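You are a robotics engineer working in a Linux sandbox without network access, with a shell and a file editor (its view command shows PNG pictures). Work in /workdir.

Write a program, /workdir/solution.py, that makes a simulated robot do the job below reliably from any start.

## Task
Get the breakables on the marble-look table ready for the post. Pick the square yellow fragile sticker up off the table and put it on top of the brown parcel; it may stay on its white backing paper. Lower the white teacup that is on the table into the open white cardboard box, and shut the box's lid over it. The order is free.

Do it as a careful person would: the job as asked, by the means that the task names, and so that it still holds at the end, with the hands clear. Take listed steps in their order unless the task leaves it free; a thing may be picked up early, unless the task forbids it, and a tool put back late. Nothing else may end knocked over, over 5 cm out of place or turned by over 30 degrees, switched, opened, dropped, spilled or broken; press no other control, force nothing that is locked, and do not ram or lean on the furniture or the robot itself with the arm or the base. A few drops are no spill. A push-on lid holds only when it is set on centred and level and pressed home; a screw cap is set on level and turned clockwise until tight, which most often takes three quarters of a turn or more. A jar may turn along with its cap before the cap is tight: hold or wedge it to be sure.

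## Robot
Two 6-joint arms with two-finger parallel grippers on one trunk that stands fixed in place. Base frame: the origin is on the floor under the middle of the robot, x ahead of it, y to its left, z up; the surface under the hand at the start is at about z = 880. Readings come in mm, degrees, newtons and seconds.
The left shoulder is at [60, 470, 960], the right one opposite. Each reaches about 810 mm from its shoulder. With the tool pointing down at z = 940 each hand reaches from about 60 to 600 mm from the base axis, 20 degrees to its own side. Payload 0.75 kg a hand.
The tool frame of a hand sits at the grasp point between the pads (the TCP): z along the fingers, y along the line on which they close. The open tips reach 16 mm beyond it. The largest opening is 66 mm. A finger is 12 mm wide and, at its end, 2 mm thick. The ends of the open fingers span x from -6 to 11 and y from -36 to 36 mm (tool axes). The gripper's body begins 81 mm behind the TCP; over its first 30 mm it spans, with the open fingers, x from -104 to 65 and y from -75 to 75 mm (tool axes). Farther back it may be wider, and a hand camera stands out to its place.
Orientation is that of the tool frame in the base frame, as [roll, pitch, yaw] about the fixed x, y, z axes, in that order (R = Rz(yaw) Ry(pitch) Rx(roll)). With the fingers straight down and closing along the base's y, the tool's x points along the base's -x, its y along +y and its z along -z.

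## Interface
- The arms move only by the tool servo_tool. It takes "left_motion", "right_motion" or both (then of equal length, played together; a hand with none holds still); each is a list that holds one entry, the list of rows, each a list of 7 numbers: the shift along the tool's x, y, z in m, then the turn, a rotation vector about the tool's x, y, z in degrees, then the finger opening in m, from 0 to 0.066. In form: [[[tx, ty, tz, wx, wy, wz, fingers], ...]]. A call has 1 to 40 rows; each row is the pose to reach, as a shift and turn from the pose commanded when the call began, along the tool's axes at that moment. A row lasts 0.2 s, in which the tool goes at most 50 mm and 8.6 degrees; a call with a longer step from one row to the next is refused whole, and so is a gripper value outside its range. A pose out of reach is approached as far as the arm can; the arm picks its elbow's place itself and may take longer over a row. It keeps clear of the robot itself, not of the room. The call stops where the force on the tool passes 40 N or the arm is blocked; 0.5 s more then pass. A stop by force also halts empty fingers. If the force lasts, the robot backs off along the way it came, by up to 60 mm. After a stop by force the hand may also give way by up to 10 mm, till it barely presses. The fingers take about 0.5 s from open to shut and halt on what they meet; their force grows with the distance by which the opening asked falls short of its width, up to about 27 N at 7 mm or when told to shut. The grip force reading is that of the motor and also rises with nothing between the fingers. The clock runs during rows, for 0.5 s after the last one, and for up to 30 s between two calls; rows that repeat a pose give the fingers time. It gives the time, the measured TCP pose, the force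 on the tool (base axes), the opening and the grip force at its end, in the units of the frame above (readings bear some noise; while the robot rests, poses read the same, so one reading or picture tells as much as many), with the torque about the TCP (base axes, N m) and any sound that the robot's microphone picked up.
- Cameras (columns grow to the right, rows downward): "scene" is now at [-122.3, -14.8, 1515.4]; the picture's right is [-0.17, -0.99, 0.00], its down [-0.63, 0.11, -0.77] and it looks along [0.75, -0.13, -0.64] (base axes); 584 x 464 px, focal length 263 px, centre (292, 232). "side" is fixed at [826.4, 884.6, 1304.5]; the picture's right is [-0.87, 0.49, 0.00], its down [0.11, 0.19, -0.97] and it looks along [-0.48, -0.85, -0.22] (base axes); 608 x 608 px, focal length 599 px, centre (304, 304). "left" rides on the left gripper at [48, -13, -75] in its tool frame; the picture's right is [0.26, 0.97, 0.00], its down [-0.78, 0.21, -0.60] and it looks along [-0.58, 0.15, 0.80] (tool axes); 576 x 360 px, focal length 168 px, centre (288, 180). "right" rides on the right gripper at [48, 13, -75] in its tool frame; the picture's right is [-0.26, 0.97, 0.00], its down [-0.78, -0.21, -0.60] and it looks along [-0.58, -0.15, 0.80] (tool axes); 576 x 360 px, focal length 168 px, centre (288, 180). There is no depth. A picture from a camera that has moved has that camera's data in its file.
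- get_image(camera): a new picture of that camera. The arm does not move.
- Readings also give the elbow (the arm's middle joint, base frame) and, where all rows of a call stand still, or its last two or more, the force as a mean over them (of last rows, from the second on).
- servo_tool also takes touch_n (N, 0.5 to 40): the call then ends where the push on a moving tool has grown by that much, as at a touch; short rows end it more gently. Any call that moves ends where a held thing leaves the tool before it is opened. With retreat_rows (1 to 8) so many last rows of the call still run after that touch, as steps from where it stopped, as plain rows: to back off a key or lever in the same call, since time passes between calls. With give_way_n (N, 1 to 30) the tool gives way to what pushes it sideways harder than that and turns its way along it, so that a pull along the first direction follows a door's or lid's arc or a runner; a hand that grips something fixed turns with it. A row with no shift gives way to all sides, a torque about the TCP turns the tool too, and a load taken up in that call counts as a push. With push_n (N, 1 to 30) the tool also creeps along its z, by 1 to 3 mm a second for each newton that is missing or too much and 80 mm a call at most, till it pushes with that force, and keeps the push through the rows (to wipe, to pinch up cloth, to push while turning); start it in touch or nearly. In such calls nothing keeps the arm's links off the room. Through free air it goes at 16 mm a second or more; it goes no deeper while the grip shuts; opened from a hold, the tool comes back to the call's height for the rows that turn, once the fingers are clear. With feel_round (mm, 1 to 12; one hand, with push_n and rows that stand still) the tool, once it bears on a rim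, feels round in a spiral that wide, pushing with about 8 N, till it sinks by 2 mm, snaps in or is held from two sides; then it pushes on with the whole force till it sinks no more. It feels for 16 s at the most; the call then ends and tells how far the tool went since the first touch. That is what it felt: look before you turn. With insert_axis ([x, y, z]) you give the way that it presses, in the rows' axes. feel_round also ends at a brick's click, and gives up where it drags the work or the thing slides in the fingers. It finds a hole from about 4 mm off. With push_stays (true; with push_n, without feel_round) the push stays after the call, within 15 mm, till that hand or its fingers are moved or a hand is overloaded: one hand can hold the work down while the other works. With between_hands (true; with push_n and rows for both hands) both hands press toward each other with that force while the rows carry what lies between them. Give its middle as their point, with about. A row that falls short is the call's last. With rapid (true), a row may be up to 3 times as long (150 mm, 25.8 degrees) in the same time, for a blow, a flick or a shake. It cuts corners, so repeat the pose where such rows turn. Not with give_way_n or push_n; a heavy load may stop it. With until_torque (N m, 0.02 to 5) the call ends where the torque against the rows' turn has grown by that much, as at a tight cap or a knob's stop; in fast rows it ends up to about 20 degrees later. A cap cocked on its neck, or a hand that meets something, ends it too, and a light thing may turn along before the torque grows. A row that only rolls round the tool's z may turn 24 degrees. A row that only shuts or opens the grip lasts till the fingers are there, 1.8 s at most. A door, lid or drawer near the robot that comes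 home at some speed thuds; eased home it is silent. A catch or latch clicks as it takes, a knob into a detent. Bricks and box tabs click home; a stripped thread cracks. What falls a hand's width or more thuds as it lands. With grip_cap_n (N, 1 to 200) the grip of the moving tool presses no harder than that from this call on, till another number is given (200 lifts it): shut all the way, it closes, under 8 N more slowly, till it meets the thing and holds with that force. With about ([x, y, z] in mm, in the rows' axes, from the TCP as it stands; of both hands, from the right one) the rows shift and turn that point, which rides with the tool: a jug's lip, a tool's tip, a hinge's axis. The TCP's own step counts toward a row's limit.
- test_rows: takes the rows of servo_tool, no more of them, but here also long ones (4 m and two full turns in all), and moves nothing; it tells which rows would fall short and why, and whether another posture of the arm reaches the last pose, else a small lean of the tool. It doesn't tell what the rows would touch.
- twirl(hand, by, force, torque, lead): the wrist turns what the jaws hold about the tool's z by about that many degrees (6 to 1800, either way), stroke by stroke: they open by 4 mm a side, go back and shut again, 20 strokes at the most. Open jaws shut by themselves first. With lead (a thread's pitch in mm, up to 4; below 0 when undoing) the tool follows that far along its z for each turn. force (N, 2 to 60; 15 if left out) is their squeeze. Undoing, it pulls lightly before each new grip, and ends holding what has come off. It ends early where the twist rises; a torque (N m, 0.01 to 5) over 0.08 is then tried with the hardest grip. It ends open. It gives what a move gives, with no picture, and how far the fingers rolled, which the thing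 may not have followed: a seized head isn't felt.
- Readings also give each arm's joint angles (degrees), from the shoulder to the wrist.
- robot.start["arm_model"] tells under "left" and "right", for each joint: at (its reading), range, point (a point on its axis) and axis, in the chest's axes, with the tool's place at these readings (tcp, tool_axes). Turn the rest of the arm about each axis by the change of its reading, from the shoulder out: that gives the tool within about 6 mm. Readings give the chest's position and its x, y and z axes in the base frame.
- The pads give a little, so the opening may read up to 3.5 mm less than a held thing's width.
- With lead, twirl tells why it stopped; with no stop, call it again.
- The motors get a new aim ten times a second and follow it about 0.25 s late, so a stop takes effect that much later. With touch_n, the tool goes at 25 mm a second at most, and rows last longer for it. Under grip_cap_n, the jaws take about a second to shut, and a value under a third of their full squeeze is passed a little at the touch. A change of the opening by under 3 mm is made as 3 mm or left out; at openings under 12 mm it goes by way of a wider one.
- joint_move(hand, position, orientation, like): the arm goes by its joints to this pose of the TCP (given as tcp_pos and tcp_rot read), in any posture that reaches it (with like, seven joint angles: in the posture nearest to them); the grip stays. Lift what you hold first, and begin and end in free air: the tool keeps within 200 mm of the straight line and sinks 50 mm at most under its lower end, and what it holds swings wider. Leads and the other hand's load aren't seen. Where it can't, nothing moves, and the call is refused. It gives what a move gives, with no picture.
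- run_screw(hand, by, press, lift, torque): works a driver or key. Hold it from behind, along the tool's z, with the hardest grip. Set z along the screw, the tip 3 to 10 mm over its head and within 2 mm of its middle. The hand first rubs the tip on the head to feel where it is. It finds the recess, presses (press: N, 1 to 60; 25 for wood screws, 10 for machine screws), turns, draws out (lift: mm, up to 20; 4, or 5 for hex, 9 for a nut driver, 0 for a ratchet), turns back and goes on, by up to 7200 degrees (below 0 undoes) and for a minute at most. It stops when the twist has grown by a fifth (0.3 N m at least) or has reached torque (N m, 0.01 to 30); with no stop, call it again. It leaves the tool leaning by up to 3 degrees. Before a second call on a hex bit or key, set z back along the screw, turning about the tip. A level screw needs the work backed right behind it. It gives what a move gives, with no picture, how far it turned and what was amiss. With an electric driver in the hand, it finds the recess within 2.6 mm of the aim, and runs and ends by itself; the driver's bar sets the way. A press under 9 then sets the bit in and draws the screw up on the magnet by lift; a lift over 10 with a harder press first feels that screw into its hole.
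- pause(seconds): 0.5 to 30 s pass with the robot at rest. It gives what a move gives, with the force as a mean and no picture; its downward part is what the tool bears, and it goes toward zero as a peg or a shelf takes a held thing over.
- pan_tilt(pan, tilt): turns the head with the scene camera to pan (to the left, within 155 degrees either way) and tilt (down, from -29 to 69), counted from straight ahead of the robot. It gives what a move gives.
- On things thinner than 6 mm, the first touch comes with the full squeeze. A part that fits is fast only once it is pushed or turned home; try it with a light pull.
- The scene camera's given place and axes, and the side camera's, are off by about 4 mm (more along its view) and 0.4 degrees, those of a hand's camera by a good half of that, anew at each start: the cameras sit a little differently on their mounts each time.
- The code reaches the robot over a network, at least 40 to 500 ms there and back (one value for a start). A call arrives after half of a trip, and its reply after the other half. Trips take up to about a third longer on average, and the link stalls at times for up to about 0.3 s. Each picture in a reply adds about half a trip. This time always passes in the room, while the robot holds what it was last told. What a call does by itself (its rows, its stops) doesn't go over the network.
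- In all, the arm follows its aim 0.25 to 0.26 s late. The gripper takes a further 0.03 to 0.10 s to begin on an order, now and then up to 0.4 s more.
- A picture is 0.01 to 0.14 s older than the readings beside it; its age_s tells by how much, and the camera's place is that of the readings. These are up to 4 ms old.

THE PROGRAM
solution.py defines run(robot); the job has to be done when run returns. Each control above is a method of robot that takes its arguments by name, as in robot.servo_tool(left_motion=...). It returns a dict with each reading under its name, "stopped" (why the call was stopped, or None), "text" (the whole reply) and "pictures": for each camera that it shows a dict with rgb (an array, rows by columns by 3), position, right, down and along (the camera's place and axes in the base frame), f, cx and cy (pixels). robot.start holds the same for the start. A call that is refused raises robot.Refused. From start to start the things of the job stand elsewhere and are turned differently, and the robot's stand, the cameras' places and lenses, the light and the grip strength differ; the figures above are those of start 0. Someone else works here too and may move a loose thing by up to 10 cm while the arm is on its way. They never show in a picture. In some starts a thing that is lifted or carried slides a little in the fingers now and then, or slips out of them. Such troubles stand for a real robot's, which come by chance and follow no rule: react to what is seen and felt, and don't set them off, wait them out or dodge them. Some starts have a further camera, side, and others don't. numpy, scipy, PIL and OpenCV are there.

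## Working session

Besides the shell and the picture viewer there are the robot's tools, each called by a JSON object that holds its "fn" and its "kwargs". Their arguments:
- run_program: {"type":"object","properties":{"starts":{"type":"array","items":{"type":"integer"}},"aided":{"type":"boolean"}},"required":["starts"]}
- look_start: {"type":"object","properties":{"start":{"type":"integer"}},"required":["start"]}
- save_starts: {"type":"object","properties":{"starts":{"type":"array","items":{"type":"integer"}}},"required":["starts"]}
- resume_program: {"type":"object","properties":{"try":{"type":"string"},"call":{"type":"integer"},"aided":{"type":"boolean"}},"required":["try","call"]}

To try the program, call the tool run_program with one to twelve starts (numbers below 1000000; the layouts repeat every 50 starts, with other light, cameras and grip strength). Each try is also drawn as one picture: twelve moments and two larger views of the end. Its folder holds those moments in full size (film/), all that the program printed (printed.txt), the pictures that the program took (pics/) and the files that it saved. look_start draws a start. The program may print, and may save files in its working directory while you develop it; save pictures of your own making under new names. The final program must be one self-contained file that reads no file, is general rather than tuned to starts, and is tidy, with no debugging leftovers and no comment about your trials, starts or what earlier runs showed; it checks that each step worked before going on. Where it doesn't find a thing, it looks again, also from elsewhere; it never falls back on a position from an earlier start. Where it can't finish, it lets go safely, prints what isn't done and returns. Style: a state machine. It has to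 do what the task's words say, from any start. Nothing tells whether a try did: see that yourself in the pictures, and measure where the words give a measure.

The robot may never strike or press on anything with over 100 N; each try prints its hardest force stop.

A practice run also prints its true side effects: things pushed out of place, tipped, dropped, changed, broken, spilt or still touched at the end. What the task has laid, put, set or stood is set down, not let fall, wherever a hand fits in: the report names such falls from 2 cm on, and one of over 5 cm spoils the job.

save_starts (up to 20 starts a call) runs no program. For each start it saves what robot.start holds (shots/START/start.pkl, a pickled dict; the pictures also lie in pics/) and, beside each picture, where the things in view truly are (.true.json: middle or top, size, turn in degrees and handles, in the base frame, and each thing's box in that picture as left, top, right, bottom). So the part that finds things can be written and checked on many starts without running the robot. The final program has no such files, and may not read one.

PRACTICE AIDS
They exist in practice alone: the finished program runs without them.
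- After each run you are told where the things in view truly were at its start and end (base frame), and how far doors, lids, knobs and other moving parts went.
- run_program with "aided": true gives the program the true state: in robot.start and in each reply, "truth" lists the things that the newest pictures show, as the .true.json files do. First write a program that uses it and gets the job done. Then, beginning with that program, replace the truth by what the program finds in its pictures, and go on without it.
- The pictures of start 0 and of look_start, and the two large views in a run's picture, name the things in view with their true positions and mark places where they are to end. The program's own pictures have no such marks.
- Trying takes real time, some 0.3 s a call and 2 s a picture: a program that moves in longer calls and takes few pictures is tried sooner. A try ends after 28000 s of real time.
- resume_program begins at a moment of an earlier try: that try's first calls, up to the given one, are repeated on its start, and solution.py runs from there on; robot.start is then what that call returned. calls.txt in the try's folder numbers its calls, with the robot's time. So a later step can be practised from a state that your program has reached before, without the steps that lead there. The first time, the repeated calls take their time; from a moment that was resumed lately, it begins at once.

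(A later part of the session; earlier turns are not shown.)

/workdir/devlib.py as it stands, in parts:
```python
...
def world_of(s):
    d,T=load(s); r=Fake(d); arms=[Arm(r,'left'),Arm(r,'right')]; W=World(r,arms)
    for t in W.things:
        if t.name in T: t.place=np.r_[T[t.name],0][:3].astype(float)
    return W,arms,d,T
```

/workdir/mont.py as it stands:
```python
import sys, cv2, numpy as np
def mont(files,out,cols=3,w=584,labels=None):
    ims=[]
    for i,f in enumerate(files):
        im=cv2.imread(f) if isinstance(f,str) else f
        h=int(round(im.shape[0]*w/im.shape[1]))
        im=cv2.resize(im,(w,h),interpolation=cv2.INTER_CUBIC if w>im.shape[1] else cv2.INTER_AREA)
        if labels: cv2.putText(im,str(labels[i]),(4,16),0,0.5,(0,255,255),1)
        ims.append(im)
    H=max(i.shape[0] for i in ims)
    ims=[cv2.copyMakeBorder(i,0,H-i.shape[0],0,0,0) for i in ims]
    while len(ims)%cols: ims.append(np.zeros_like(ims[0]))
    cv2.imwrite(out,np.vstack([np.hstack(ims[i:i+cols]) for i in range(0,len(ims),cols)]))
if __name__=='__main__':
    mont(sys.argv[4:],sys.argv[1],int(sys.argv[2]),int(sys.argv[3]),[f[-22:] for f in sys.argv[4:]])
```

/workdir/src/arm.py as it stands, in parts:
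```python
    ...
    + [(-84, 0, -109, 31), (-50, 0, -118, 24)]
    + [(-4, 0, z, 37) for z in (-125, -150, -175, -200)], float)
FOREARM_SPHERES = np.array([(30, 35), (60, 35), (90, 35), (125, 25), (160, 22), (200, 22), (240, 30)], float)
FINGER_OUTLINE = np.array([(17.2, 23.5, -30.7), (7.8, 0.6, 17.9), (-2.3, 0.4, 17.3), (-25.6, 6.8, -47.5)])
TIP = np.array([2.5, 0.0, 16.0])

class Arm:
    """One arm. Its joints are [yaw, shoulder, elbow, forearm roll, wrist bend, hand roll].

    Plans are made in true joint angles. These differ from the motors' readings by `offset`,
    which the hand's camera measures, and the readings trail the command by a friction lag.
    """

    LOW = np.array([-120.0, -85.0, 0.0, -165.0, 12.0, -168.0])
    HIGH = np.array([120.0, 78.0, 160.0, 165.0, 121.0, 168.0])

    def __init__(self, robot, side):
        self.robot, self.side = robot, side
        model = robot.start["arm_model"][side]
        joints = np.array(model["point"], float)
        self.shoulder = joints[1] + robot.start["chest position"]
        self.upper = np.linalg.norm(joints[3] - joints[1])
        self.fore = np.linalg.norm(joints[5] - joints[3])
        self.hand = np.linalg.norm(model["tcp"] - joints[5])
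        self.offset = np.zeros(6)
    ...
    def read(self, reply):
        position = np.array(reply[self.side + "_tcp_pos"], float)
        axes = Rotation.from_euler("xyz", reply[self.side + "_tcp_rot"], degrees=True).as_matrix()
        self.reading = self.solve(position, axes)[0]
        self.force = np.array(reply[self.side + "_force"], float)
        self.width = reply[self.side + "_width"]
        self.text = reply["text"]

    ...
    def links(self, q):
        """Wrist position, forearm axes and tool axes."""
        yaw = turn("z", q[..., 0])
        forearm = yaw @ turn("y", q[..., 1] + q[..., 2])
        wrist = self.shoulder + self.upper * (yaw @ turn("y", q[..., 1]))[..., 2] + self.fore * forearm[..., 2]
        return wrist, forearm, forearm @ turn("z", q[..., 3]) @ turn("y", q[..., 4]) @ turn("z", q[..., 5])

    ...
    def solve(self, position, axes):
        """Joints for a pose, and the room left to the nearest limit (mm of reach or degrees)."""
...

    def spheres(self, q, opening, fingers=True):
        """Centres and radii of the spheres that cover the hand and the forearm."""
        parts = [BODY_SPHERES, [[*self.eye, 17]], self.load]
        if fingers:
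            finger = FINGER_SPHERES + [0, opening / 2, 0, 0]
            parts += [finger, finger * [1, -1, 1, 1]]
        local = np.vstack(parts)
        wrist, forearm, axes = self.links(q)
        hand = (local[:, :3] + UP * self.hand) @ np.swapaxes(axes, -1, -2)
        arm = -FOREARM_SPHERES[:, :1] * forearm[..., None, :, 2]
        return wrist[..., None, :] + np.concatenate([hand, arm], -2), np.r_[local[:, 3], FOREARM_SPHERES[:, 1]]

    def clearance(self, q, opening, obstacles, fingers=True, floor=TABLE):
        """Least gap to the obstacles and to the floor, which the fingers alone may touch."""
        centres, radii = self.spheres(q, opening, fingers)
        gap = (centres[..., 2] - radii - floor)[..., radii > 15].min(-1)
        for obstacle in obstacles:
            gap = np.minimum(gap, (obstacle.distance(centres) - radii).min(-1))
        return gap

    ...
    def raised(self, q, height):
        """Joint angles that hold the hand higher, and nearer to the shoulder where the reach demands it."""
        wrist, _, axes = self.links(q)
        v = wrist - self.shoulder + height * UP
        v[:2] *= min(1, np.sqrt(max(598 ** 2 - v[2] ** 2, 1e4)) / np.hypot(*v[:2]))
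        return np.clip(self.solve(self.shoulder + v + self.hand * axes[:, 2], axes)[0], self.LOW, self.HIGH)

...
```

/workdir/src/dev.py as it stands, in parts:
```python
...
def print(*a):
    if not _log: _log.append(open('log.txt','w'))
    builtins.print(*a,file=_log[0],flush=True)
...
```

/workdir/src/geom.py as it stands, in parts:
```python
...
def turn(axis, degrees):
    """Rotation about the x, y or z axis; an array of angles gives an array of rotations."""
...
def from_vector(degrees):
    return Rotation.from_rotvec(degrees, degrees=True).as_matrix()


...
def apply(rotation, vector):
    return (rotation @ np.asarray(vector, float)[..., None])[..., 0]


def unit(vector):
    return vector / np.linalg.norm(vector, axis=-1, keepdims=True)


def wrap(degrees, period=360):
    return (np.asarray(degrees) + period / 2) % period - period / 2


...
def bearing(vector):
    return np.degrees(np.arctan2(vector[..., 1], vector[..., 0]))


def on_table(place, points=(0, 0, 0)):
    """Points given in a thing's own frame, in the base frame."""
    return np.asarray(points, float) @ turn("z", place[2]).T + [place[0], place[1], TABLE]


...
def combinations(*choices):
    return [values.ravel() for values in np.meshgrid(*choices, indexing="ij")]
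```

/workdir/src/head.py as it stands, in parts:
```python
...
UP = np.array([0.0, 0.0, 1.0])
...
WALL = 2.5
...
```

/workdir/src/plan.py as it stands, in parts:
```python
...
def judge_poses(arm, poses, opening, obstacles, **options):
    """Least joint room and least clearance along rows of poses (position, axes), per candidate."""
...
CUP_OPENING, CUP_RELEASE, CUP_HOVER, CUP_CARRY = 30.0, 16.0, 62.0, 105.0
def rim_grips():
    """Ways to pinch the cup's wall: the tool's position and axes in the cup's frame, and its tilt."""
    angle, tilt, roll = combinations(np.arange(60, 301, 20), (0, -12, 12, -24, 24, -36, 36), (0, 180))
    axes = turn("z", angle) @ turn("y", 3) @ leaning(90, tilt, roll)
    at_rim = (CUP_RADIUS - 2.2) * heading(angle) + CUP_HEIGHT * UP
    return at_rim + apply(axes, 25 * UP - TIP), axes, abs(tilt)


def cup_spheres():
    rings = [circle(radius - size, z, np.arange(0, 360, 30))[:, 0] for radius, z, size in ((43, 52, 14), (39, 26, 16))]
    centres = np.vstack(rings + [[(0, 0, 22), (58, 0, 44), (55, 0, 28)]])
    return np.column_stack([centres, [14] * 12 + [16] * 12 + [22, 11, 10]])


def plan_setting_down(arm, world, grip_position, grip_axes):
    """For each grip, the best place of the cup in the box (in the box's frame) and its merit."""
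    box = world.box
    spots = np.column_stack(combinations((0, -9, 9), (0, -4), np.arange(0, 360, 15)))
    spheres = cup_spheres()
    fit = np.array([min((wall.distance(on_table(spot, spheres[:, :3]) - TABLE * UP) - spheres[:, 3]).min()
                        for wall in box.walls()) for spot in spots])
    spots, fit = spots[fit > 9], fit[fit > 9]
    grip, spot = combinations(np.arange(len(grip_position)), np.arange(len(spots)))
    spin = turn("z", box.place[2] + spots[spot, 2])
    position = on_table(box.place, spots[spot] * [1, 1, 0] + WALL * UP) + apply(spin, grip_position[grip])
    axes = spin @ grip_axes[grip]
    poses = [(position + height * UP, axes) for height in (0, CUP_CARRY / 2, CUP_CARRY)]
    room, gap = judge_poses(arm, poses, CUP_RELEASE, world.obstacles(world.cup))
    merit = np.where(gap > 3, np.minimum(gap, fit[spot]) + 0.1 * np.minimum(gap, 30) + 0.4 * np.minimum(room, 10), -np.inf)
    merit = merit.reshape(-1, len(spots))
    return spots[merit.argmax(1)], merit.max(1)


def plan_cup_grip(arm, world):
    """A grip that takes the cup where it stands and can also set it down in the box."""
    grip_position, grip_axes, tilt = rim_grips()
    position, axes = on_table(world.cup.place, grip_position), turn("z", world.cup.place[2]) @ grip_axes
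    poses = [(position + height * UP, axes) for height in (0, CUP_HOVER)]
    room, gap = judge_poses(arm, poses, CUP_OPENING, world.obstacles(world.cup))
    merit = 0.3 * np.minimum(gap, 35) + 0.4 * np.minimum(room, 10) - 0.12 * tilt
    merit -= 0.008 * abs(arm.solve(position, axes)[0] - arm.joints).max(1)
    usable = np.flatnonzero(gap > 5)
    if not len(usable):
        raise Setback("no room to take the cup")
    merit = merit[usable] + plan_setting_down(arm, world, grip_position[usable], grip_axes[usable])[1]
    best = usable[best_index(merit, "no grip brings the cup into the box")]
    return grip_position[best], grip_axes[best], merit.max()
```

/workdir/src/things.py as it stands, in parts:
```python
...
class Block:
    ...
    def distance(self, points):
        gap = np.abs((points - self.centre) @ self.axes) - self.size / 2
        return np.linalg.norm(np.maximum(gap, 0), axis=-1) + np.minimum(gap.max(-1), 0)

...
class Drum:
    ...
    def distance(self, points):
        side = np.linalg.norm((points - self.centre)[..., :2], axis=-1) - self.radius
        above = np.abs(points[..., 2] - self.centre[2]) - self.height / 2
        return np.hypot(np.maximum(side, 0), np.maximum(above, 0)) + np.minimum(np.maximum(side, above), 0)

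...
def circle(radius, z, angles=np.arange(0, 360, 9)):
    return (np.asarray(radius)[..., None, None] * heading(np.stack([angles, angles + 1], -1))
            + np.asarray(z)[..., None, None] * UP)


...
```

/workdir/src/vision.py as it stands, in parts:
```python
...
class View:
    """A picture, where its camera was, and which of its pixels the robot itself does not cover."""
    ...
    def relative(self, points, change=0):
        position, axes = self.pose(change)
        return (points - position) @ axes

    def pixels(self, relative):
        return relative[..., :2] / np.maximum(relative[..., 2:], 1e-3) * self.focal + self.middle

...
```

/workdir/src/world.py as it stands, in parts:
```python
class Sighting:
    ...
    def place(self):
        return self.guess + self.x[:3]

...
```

```bash
cd /workdir && python3 - <<'EOF'
s=open('/workdir/src/arm.py').read()
s=s.replace('''    def spheres(self''','''    def leaned(self, position, axes, pivot):
        """The pose tipped about the pivot toward the shoulder just enough to be in reach; also that turn."""
        a, b = pivot - self.shoulder, position - self.hand * axes[..., 2] - pivot
        across = unit(np.cross(a, UP))
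        along, sideways = (a * b).sum(-1), (a * np.cross(across, b)).sum(-1)
        allowed = (self.SPAN ** 2 - (a * a).sum(-1) - (b * b).sum(-1)) / 2
        angle = np.arctan2(sideways, along) + np.arccos(np.clip(allowed / np.hypot(along, sideways), -1, 1))
        tip = from_vector(across * np.degrees(np.where(along > allowed, angle, 0))[..., None])
        return pivot + apply(tip, position - pivot), tip @ axes, tip

    def spheres(self''')
s=s.replace('''    HIGH = np.array([120.0, 78.0, 160.0, 165.0, 121.0, 168.0])
''','''    HIGH = np.array([120.0, 78.0, 160.0, 165.0, 121.0, 168.0])
    SPAN = 594.0
''').replace("598 ** 2","self.SPAN ** 2")
open('/workdir/src/arm.py','w').write(s)
s=open('/workdir/src/plan.py').read()
a=s.index('def plan_setting_down'); b=s.index('def plan_cup_grip')
s=s[:a]+'''def holding(arm, foot, yaw, grip):
    """The tool's pose that holds the cup's foot there, and the cup's axes: it leans where the reach is short."""
    spin = turn("z", yaw)
    position, axes, tip = arm.leaned(foot + apply(spin, grip[0]), spin @ grip[1], foot)
    return position, axes, tip @ spin


def plan_setting_down(arm, world, grips):
    """For each grip, the best place of the cup in the box (in the box's frame) and its merit."""
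    box, spheres, obstacles = world.box, cup_spheres(), world.obstacles(world.cup)
    spots = np.column_stack(combinations((0, -9, 9), (0, -5), np.arange(0, 360, 15)))
    spots = spots[abs(wrap(spots[:, 2], 180)) <= 60]
    grip, spot = combinations(np.arange(len(grips[0])), np.arange(len(spots)))
    merit, gap = np.zeros(len(grip)), np.full(len(grip), 30.0)
    for height, most_lean in ((0, 15), (CUP_CARRY / 2, 25), (CUP_CARRY, 35)):
        live = np.flatnonzero(gap > 3)
        foot = on_table(box.place, spots[spot[live]] * [1, 1, 0] + (WALL + height) * UP)
        position, axes, cup_axes = holding(arm, foot, box.place[2] + spots[spot[live], 2], [g[grip[live]] for g in grips])
        lean = np.degrees(np.arccos(np.clip(cup_axes[:, 2, 2], -1, 1)))
        room, hand_gap = judge_poses(arm, [(position, axes)], CUP_RELEASE, obstacles)
        centres = foot[:, None] + spheres[:, :3] @ np.swapaxes(cup_axes, 1, 2)
        cup_gap = np.min([(solid.distance(centres) - spheres[:, 3]).min(1) for solid in box.obstacles()], axis=0)
        gap[live] = np.where(lean < most_lean, np.min([gap[live], hand_gap, cup_gap], axis=0), -np.inf)
        merit[live] += 0.13 * np.minimum(room, 8) + 0.03 * np.clip(hand_gap, 0, 30) - 2 * lean / most_lean
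    merit = np.where(gap > 3, merit + gap, -np.inf).reshape(-1, len(spots))
    return spots[merit.argmax(1)], merit.max(1)


'''+s[b:]
s=s.replace("plan_setting_down(arm, world, grip_position[usable], grip_axes[usable])","plan_setting_down(arm, world, (grip_position[usable], grip_axes[usable]))")
open('/workdir/src/plan.py','w').write(s)
EOF
cat > t10.py <<'EOF'
from devlib import *
for s in range(40):
    W,(L,R),d,T=world_of(s); t0=time.time()
    try:
        gp,ga,m=plan_cup_grip(R,W); t1=time.time()-t0; spot,mm=plan_setting_down(R,W,(gp[None],ga[None])); o=[]
        for h in(0,52,105):
            p,a,c=holding(R,on_table(W.box.place,spot[0]*[1,1,0]+(WALL+h)*UP),W.box.place[2]+spot[0,2],(gp,ga)); q,room=R.solve(p,a)
            o.append('lean %.0f room %.0f gap %.0f |'%(np.degrees(np.arccos(min(c[2,2],1))),room,R.clearance(q,16,W.obstacles(W.cup))))
        if mm[0]<19: print(s,'merit %.1f set %.1f'%(m,mm[0]),'phi',round(float(bearing(gp))),'tilt',round(np.degrees(np.arccos(-ga[2,2]))),'spot',spot[0],'t %.1f'%t1,*o)
    except Setback as e: print(s,e)
EOF
OMP_NUM_THREADS=1 python3 t10.py
```

```text
3 merit 31.4 set 17.4 phi 164 tilt 3 spot [ 9 -5 45] t 1.2 lean 0 room 6 gap 13 | lean 0 room 6 gap 32 | lean 0 room 7 gap 31 |
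6 merit 30.8 set 18.6 phi 166 tilt 12 spot [ 9 -5 45] t 1.2 lean 0 room 13 gap 15 | lean 3 room 8 gap 19 | lean 8 room 8 gap 20 |
8 merit 23.6 set 12.5 phi 116 tilt 3 spot [ -9   0 225] t 0.5 lean 0 room 24 gap 8 | lean 0 room 9 gap 29 | lean 5 room 8 gap 19 |
12 no grip brings the cup into the box
15 merit 25.8 set 13.2 phi -94 tilt 12 spot [  9   0 315] t 1.2 lean 1 room 8 gap 11 | lean 5 room 8 gap 11 | lean 9 room 8 gap 12 |
24 merit 22.8 set 10.1 phi -94 tilt 12 spot [  9   0 330] t 1.2 lean 9 room 8 gap 10 | lean 13 room 8 gap 13 | lean 18 room 8 gap 9 |
25 merit 29.6 set 17.2 phi 66 tilt 12 spot [  9   0 150] t 1.3 lean 0 room 22 gap 14 | lean 1 room 8 gap 14 | lean 6 room 8 gap 14 |
26 merit 28.9 set 18.3 phi 142 tilt 24 spot [  9  -5 210] t 0.4 lean 11 room 8 gap 17 | lean 16 room 8 gap 28 | lean 21 room 8 gap 36 |
30 merit 28.4 set 16.6 phi 66 tilt 12 spot [  9  -5 135] t 1.4 lean 0 room 33 gap 12 | lean 0 room 34 gap 20 | lean 0 room 18 gap 13 |
32 merit 28.9 set 16.8 phi 66 tilt 12 spot [  9  -5 150] t 1.3 lean 0 room 30 gap 12 | lean 0 room 31 gap 19 | lean 0 room 10 gap 27 |
39 merit 29.1 set 16.0 phi 144 tilt 3 spot [ 9 -5 45] t 1.2 lean 0 room 28 gap 14 | lean 0 room 22 gap 23 | lean 2 room 8 gap 12 |
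```

```bash
cd /workdir && cat > t11.py <<'EOF'
from devlib import *
for s in (12,8,24,15):
    W,(L,R),d,T=world_of(s); print(s,T['box'],T['cup'],'reach az',bearing(on_table(T['box'])-R.shoulder),np.hypot(*(on_table(T['box'])-R.shoulder)[:2]))
    gp,ga,tilt=rim_grips()
    for lid in(105,110,115):
        W.box.lid=lid
        spot,m=plan_setting_down(R,W,(gp,ga)); print(lid,np.sort(m)[::-1][:8],np.isfinite(m).sum())
    W.box.lid=105
    spot,m=plan_setting_down(L,W,(gp,ga)); print('left',np.sort(m)[::-1][:8])
EOF
OMP_NUM_THREADS=1 python3 t11.py; python3 mont.py tmp/a.png 2 700 shots/12/pics/000_side.png shots/12/pics/000_scene.png
```

```text
12 [513.6 -44.4 121.2] [ 269.6 -273.6   75. ] reach az 43.17706825158988 622.1833598775081
105 [-inf -inf -inf -inf -inf -inf -inf -inf] 0
110 [-inf -inf -inf -inf -inf -inf -inf -inf] 0
115 [9.6 9.6 9.3 8.8 8.8 8.8 7.6 7.4] 15
left [9.1 9.1 8.7 8.7 7.6 7.6 7.6 6.9]
8 [ 547. -227.  135.] [ 374.4 -326.  -162. ] reach az 26.522672649663253 544.1696518550074
105 [16.3 16.1 15.1 15.1 14.9 14.3 14.2 13.4] 113
110 [20.5 20.  17.  16.9 16.1 16.  15.7 15.6] 133
115 [20.6 20.2 20.1 20.1 20.  19.7 17.4 16. ] 153
left [-inf -inf -inf -inf -inf -inf -inf -inf]
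24 [449.   38.9  91.7] [ 345.3 -188.    87. ] reach az 52.60356791217448 640.6288112108779
105 [10.1 10.1 10.1  9.9  9.9  9.9  9.7  9.7] 39
110 [13.9 13.8 12.9 12.9 11.1 10.6 10.6 10.6] 44
115 [14.4 14.4 13.8 13.5 13.4 11.7 11.  11. ] 54
left [19.3 19.3 18.8 17.5 16.1 15.1 14.9 14.9]
15 [ 557.6 -114.6   77.9] [ 261.  -245.8   81. ] reach az 35.53417463048769 611.3001997894307
105 [13.6 13.3 13.3 13.2 13.2 13.1 11.8 11.3] 84
110 [19.2 18.7 14.7 14.6 14.5 14.  13.8 13.8] 93
115 [19.8 19.1 18.1 15.1 15.1 15.1 15.  14.9] 95
left [-inf -inf -inf -inf -inf -inf -inf -inf]
```

View /workdir/tmp/a.png

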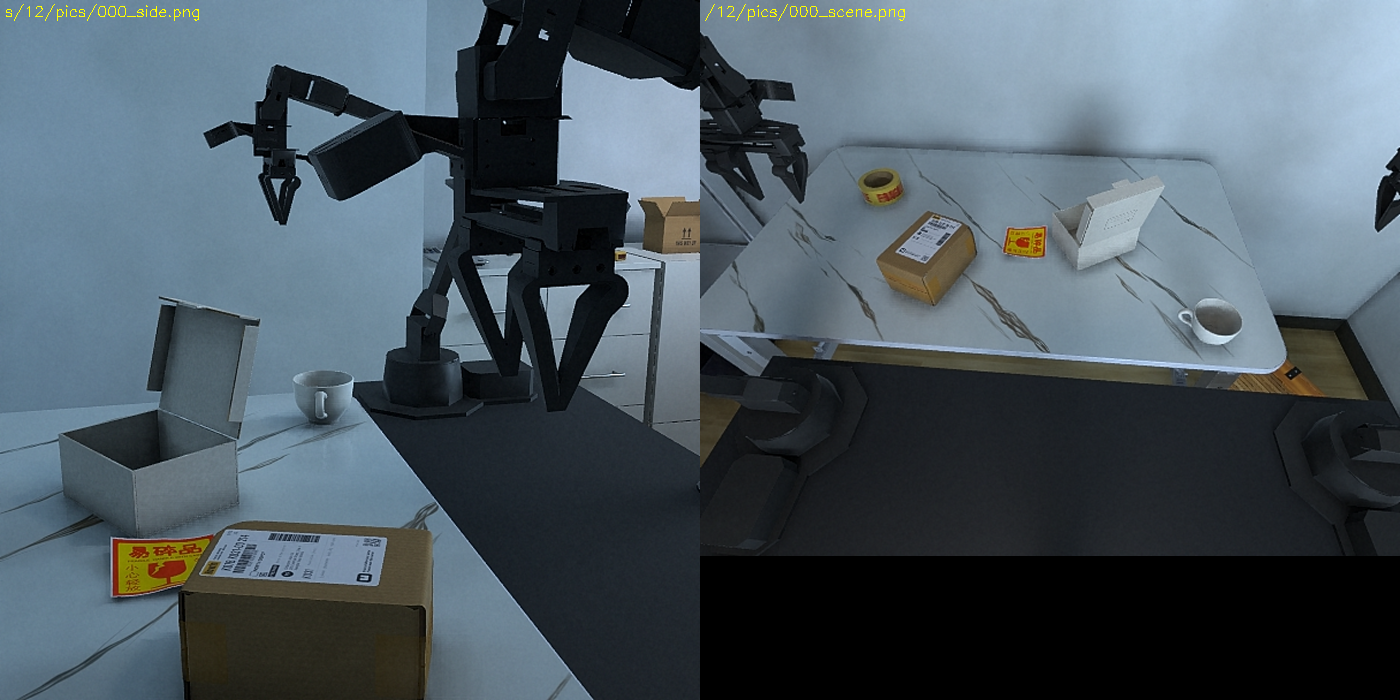

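```bash
cd /workdir && cat > t12.py <<'EOF'
from devlib import *
ims=[]
for s,side in ((39,'right'),(9,'right'),(1,'right'),(35,'right'),(0,'left'),(17,'right')):
    W,arms,d,T=world_of(s); a=arms[side=='right']; pic=d['pictures']['side' if s in(39,9,1) else 'scene']; v=View(pic)
    wr,fa,ax=a.links(a.joints); c=wr-60*fa[:,2]+50*ax[:,2]; rel=v.relative(c); uv=v.pixels(rel); w=640; k=w/(2*210*v.focal/rel[2]); M=np.array([[k,0,w/2-k*uv[0]],[0,k,w/2-k*uv[1]]])
    im=cv2.warpAffine(pic['rgb'][...,::-1],M,(w,w),flags=cv2.INTER_CUBIC); im=(255*(im/255.)**.5).astype(np.uint8)
    C,r=a.spheres(a.joints,66)
    for cc,rr in zip(C,r):
        if rr<20: continue
        rl=v.relative(cc); u=(v.pixels(rl)-uv)*k+w/2; cv2.circle(im,tuple(u.round().astype(int)),int(rr*v.focal/rl[2]*k),(0,0,255),1)
    ims.append(im)
mont(ims,'tmp/a.png',3,640,['']*6)
EOF
python3 t12.py
```

```text
(no output)
```

View /workdir/tmp/a.png

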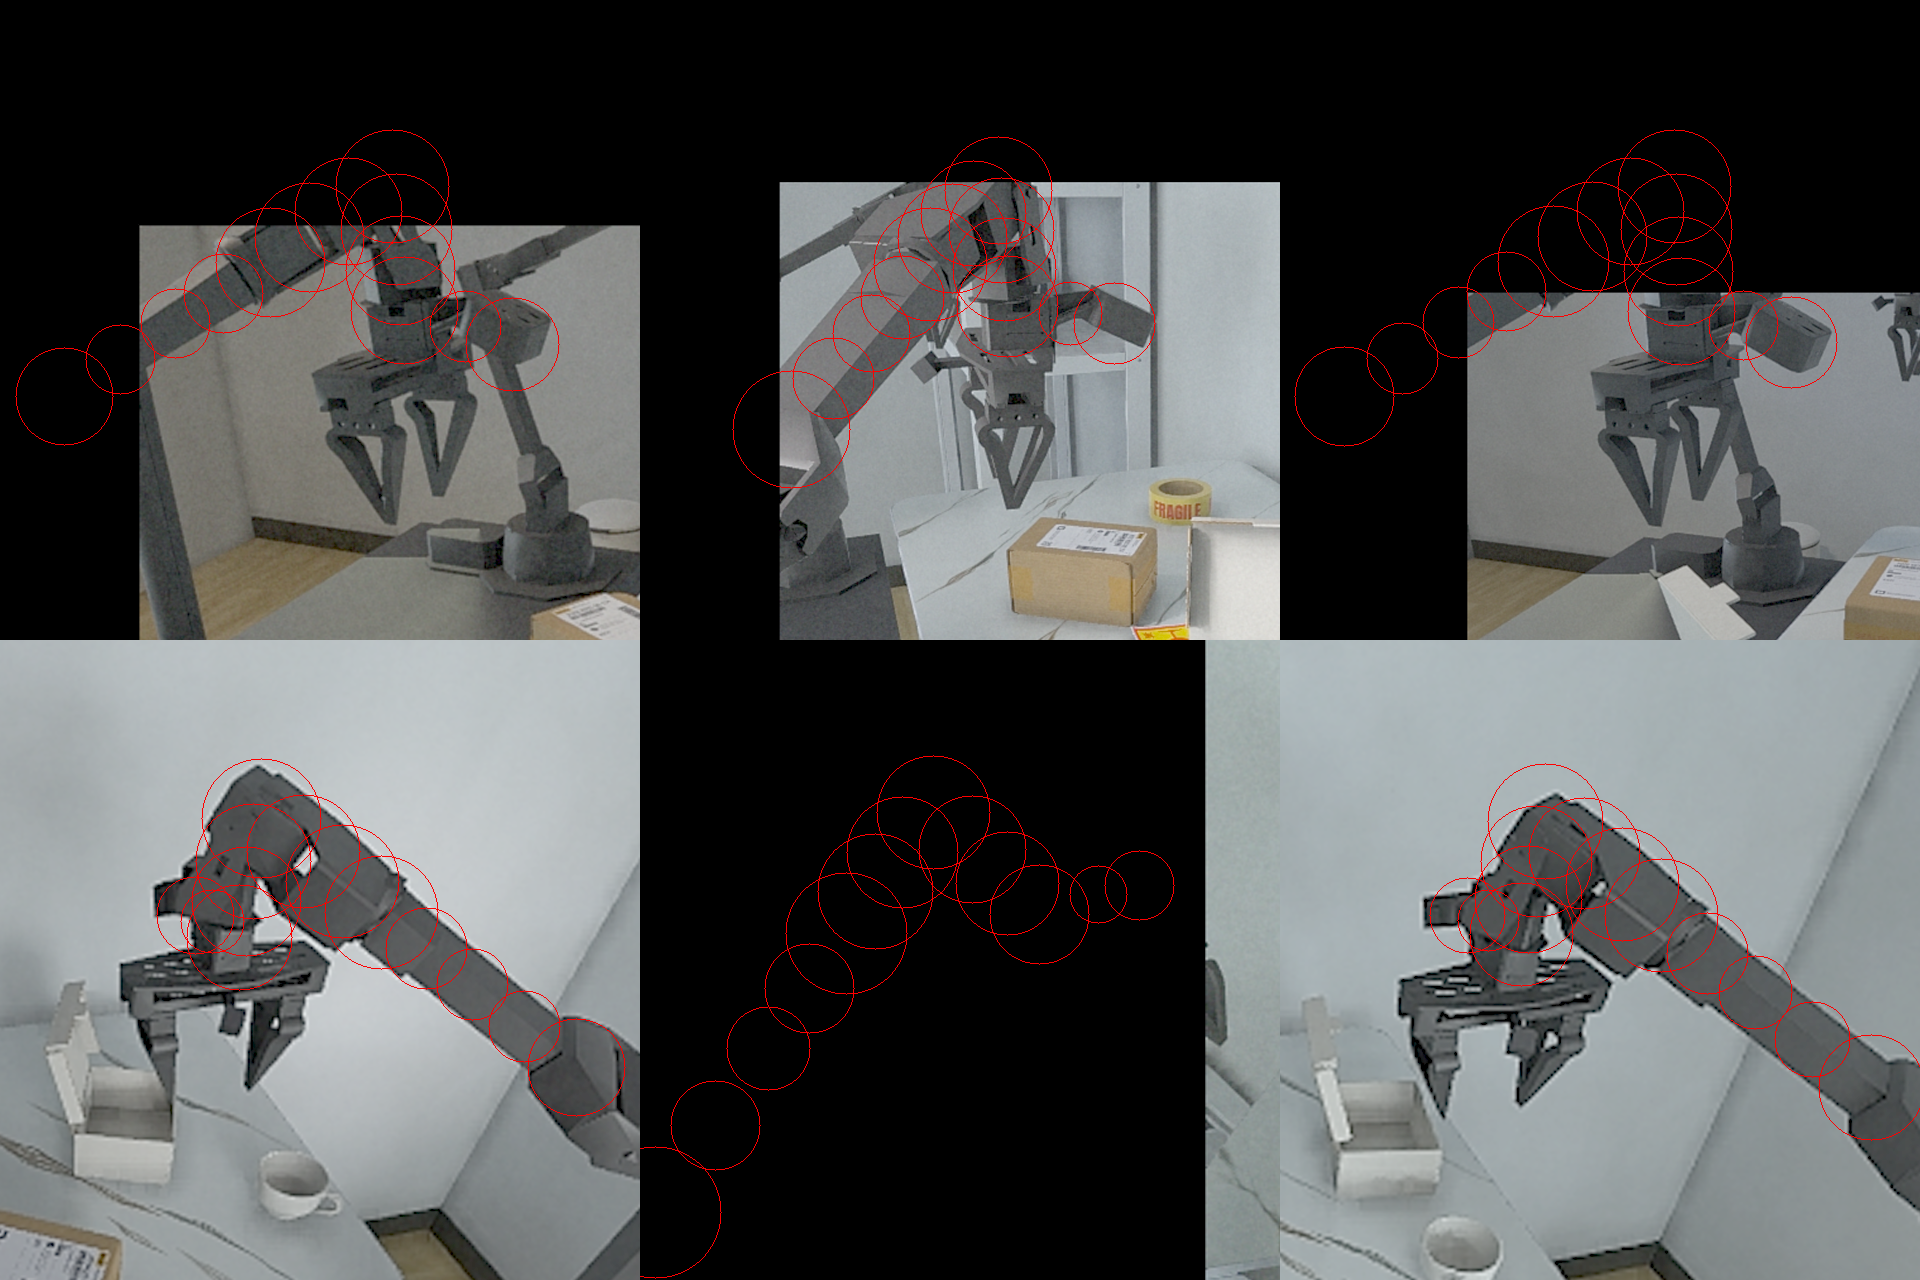

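```bash
cd /workdir && python3 - <<'EOF'
s=open('/workdir/src/arm.py').read()
s=s.replace("    + [(-4, 0, z, 37) for z in (-125, -150, -175, -200)], float)","    + [(0, 0, z, 28) for z in (-118, -140, -162, -184)], float)")
s=s.replace("FOREARM_SPHERES = np.array([(30, 35), (60, 35), (90, 35), (125, 25), (160, 22), (200, 22), (240, 30)], float)",
"""FOREARM_SPHERES = np.array(
    [(0, y, z, 22) for y in (-24, 0, 24) for z in (0, -28, -56, -84)]
    + [(0, 0, z, 22) for z in np.linspace(-112, -280, 7)], float)""")
s=s.replace('''        forearm = yaw @ turn("y", q[..., 1] + q[..., 2])
''','''        forearm = yaw @ turn("y", q[..., 1] + q[..., 2]) @ turn("z", q[..., 3])
''').replace('forearm @ turn("z", q[..., 3]) @ turn("y", q[..., 4])','forearm @ turn("y", q[..., 4])')
s=s.replace('''        arm = -FOREARM_SPHERES[:, :1] * forearm[..., None, :, 2]
''','''        arm = FOREARM_SPHERES[:, :3] @ np.swapaxes(forearm, -1, -2)
''').replace("FOREARM_SPHERES[:, 1]]","FOREARM_SPHERES[:, 3]]")
open('/workdir/src/arm.py','w').write(s)
EOF
python3 t12.py; OMP_NUM_THREADS=1 python3 t10.py
```

```text
3 merit 31.4 set 17.4 phi 164 tilt 3 spot [ 9 -5 45] t 1.6 lean 0 room 6 gap 13 | lean 0 room 6 gap 32 | lean 0 room 7 gap 31 |
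4 merit 32.6 set 18.6 phi 64 tilt 3 spot [  9  -5 135] t 1.0 lean 0 room 26 gap 15 | lean 0 room 16 gap 31 | lean 4 room 8 gap 14 |
6 merit 30.8 set 18.6 phi 166 tilt 12 spot [ 9 -5 45] t 1.5 lean 0 room 13 gap 15 | lean 3 room 8 gap 19 | lean 8 room 8 gap 20 |
8 merit 26.6 set 12.6 phi 64 tilt 3 spot [  0  -5 150] t 0.7 lean 5 room 8 gap 11 | lean 9 room 8 gap 13 | lean 15 room 8 gap 12 |
12 no grip brings the cup into the box
15 merit 25.9 set 13.2 phi -94 tilt 12 spot [  9   0 315] t 1.7 lean 1 room 8 gap 13 | lean 5 room 8 gap 11 | lean 9 room 8 gap 12 |
24 merit 22.8 set 10.1 phi -94 tilt 12 spot [  9   0 330] t 1.3 lean 9 room 8 gap 10 | lean 13 room 8 gap 13 | lean 18 room 8 gap 9 |
25 merit 30.6 set 18.4 phi 166 tilt 12 spot [ 9 -5 45] t 1.6 lean 0 room 21 gap 15 | lean 1 room 8 gap 18 | lean 6 room 8 gap 14 |
26 merit 28.9 set 18.3 phi 142 tilt 24 spot [  9  -5 210] t 0.5 lean 11 room 8 gap 17 | lean 16 room 8 gap 28 | lean 21 room 8 gap 36 |
30 merit 32.3 set 18.9 phi 64 tilt 3 spot [  9  -5 135] t 1.7 lean 0 room 22 gap 15 | lean 1 room 8 gap 30 | lean 7 room 8 gap 15 |
```

View /workdir/tmp/a.png

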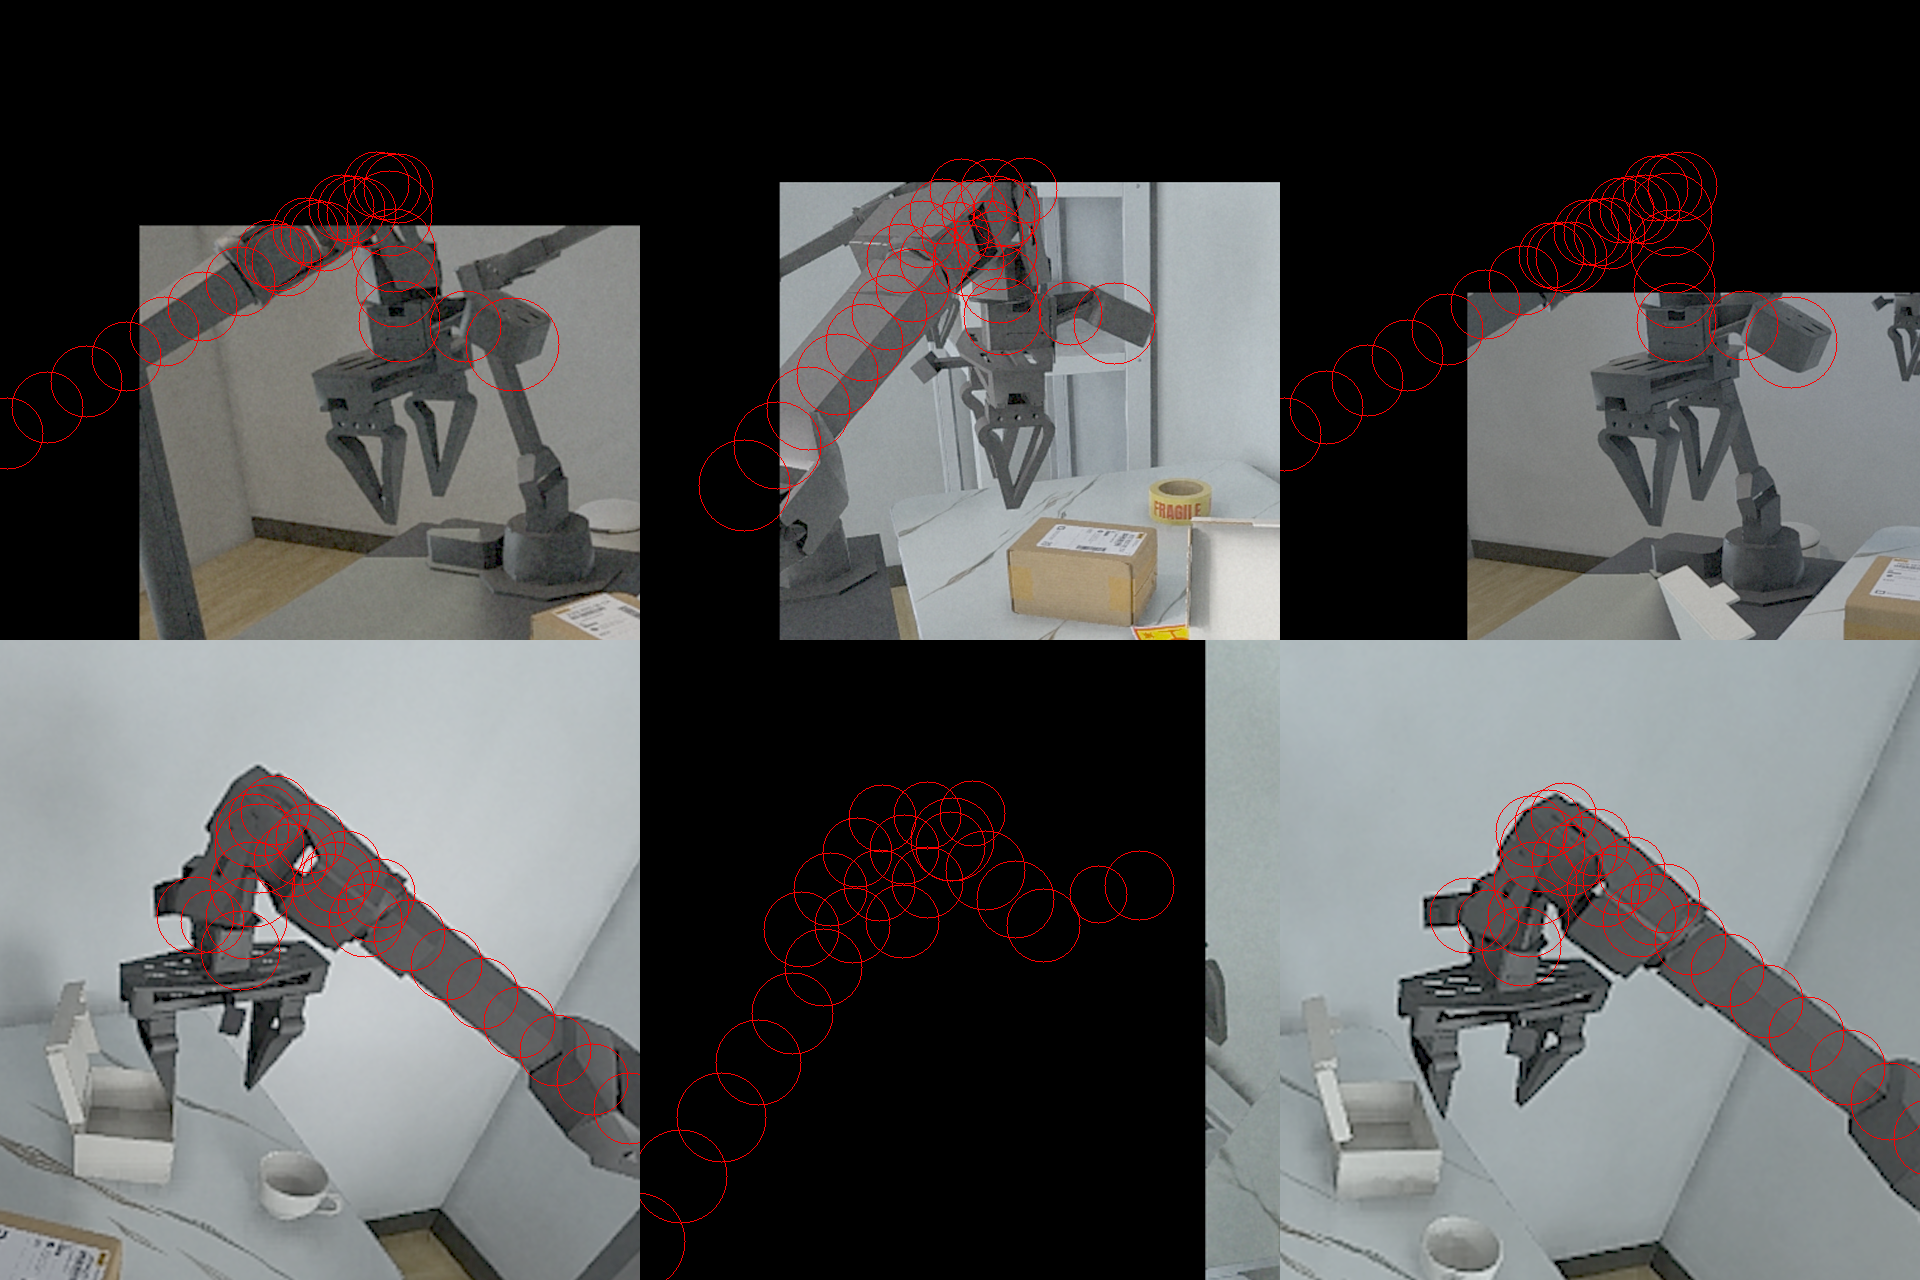

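```bash
cd /workdir; ls; wc -l src/*
```

```text
core_old.py
crops.py
devlib.py
e1.py
e2.py
e3.py
e4.py
e5.py
e6.py
e7.py
kin0.py
lay.py
lib0.py
mont.py
ov.py
ov2.py
pics
runs
shots
solution.py
src
start0
summ.py
t1.py
t10.py
t11.py
t12.py
t2.py
t3.py
t4.py
t5.py
t6.py
t7.py
t8.py
t8b.py
t9.py
tmp
truthlib.py
view.py
vis0.py
  241 src/arm.py
   35 src/dev.py
   67 src/geom.py
   31 src/head.py
   98 src/plan.py
  201 src/things.py
  109 src/vision.py
  188 src/world.py
  970 total
```

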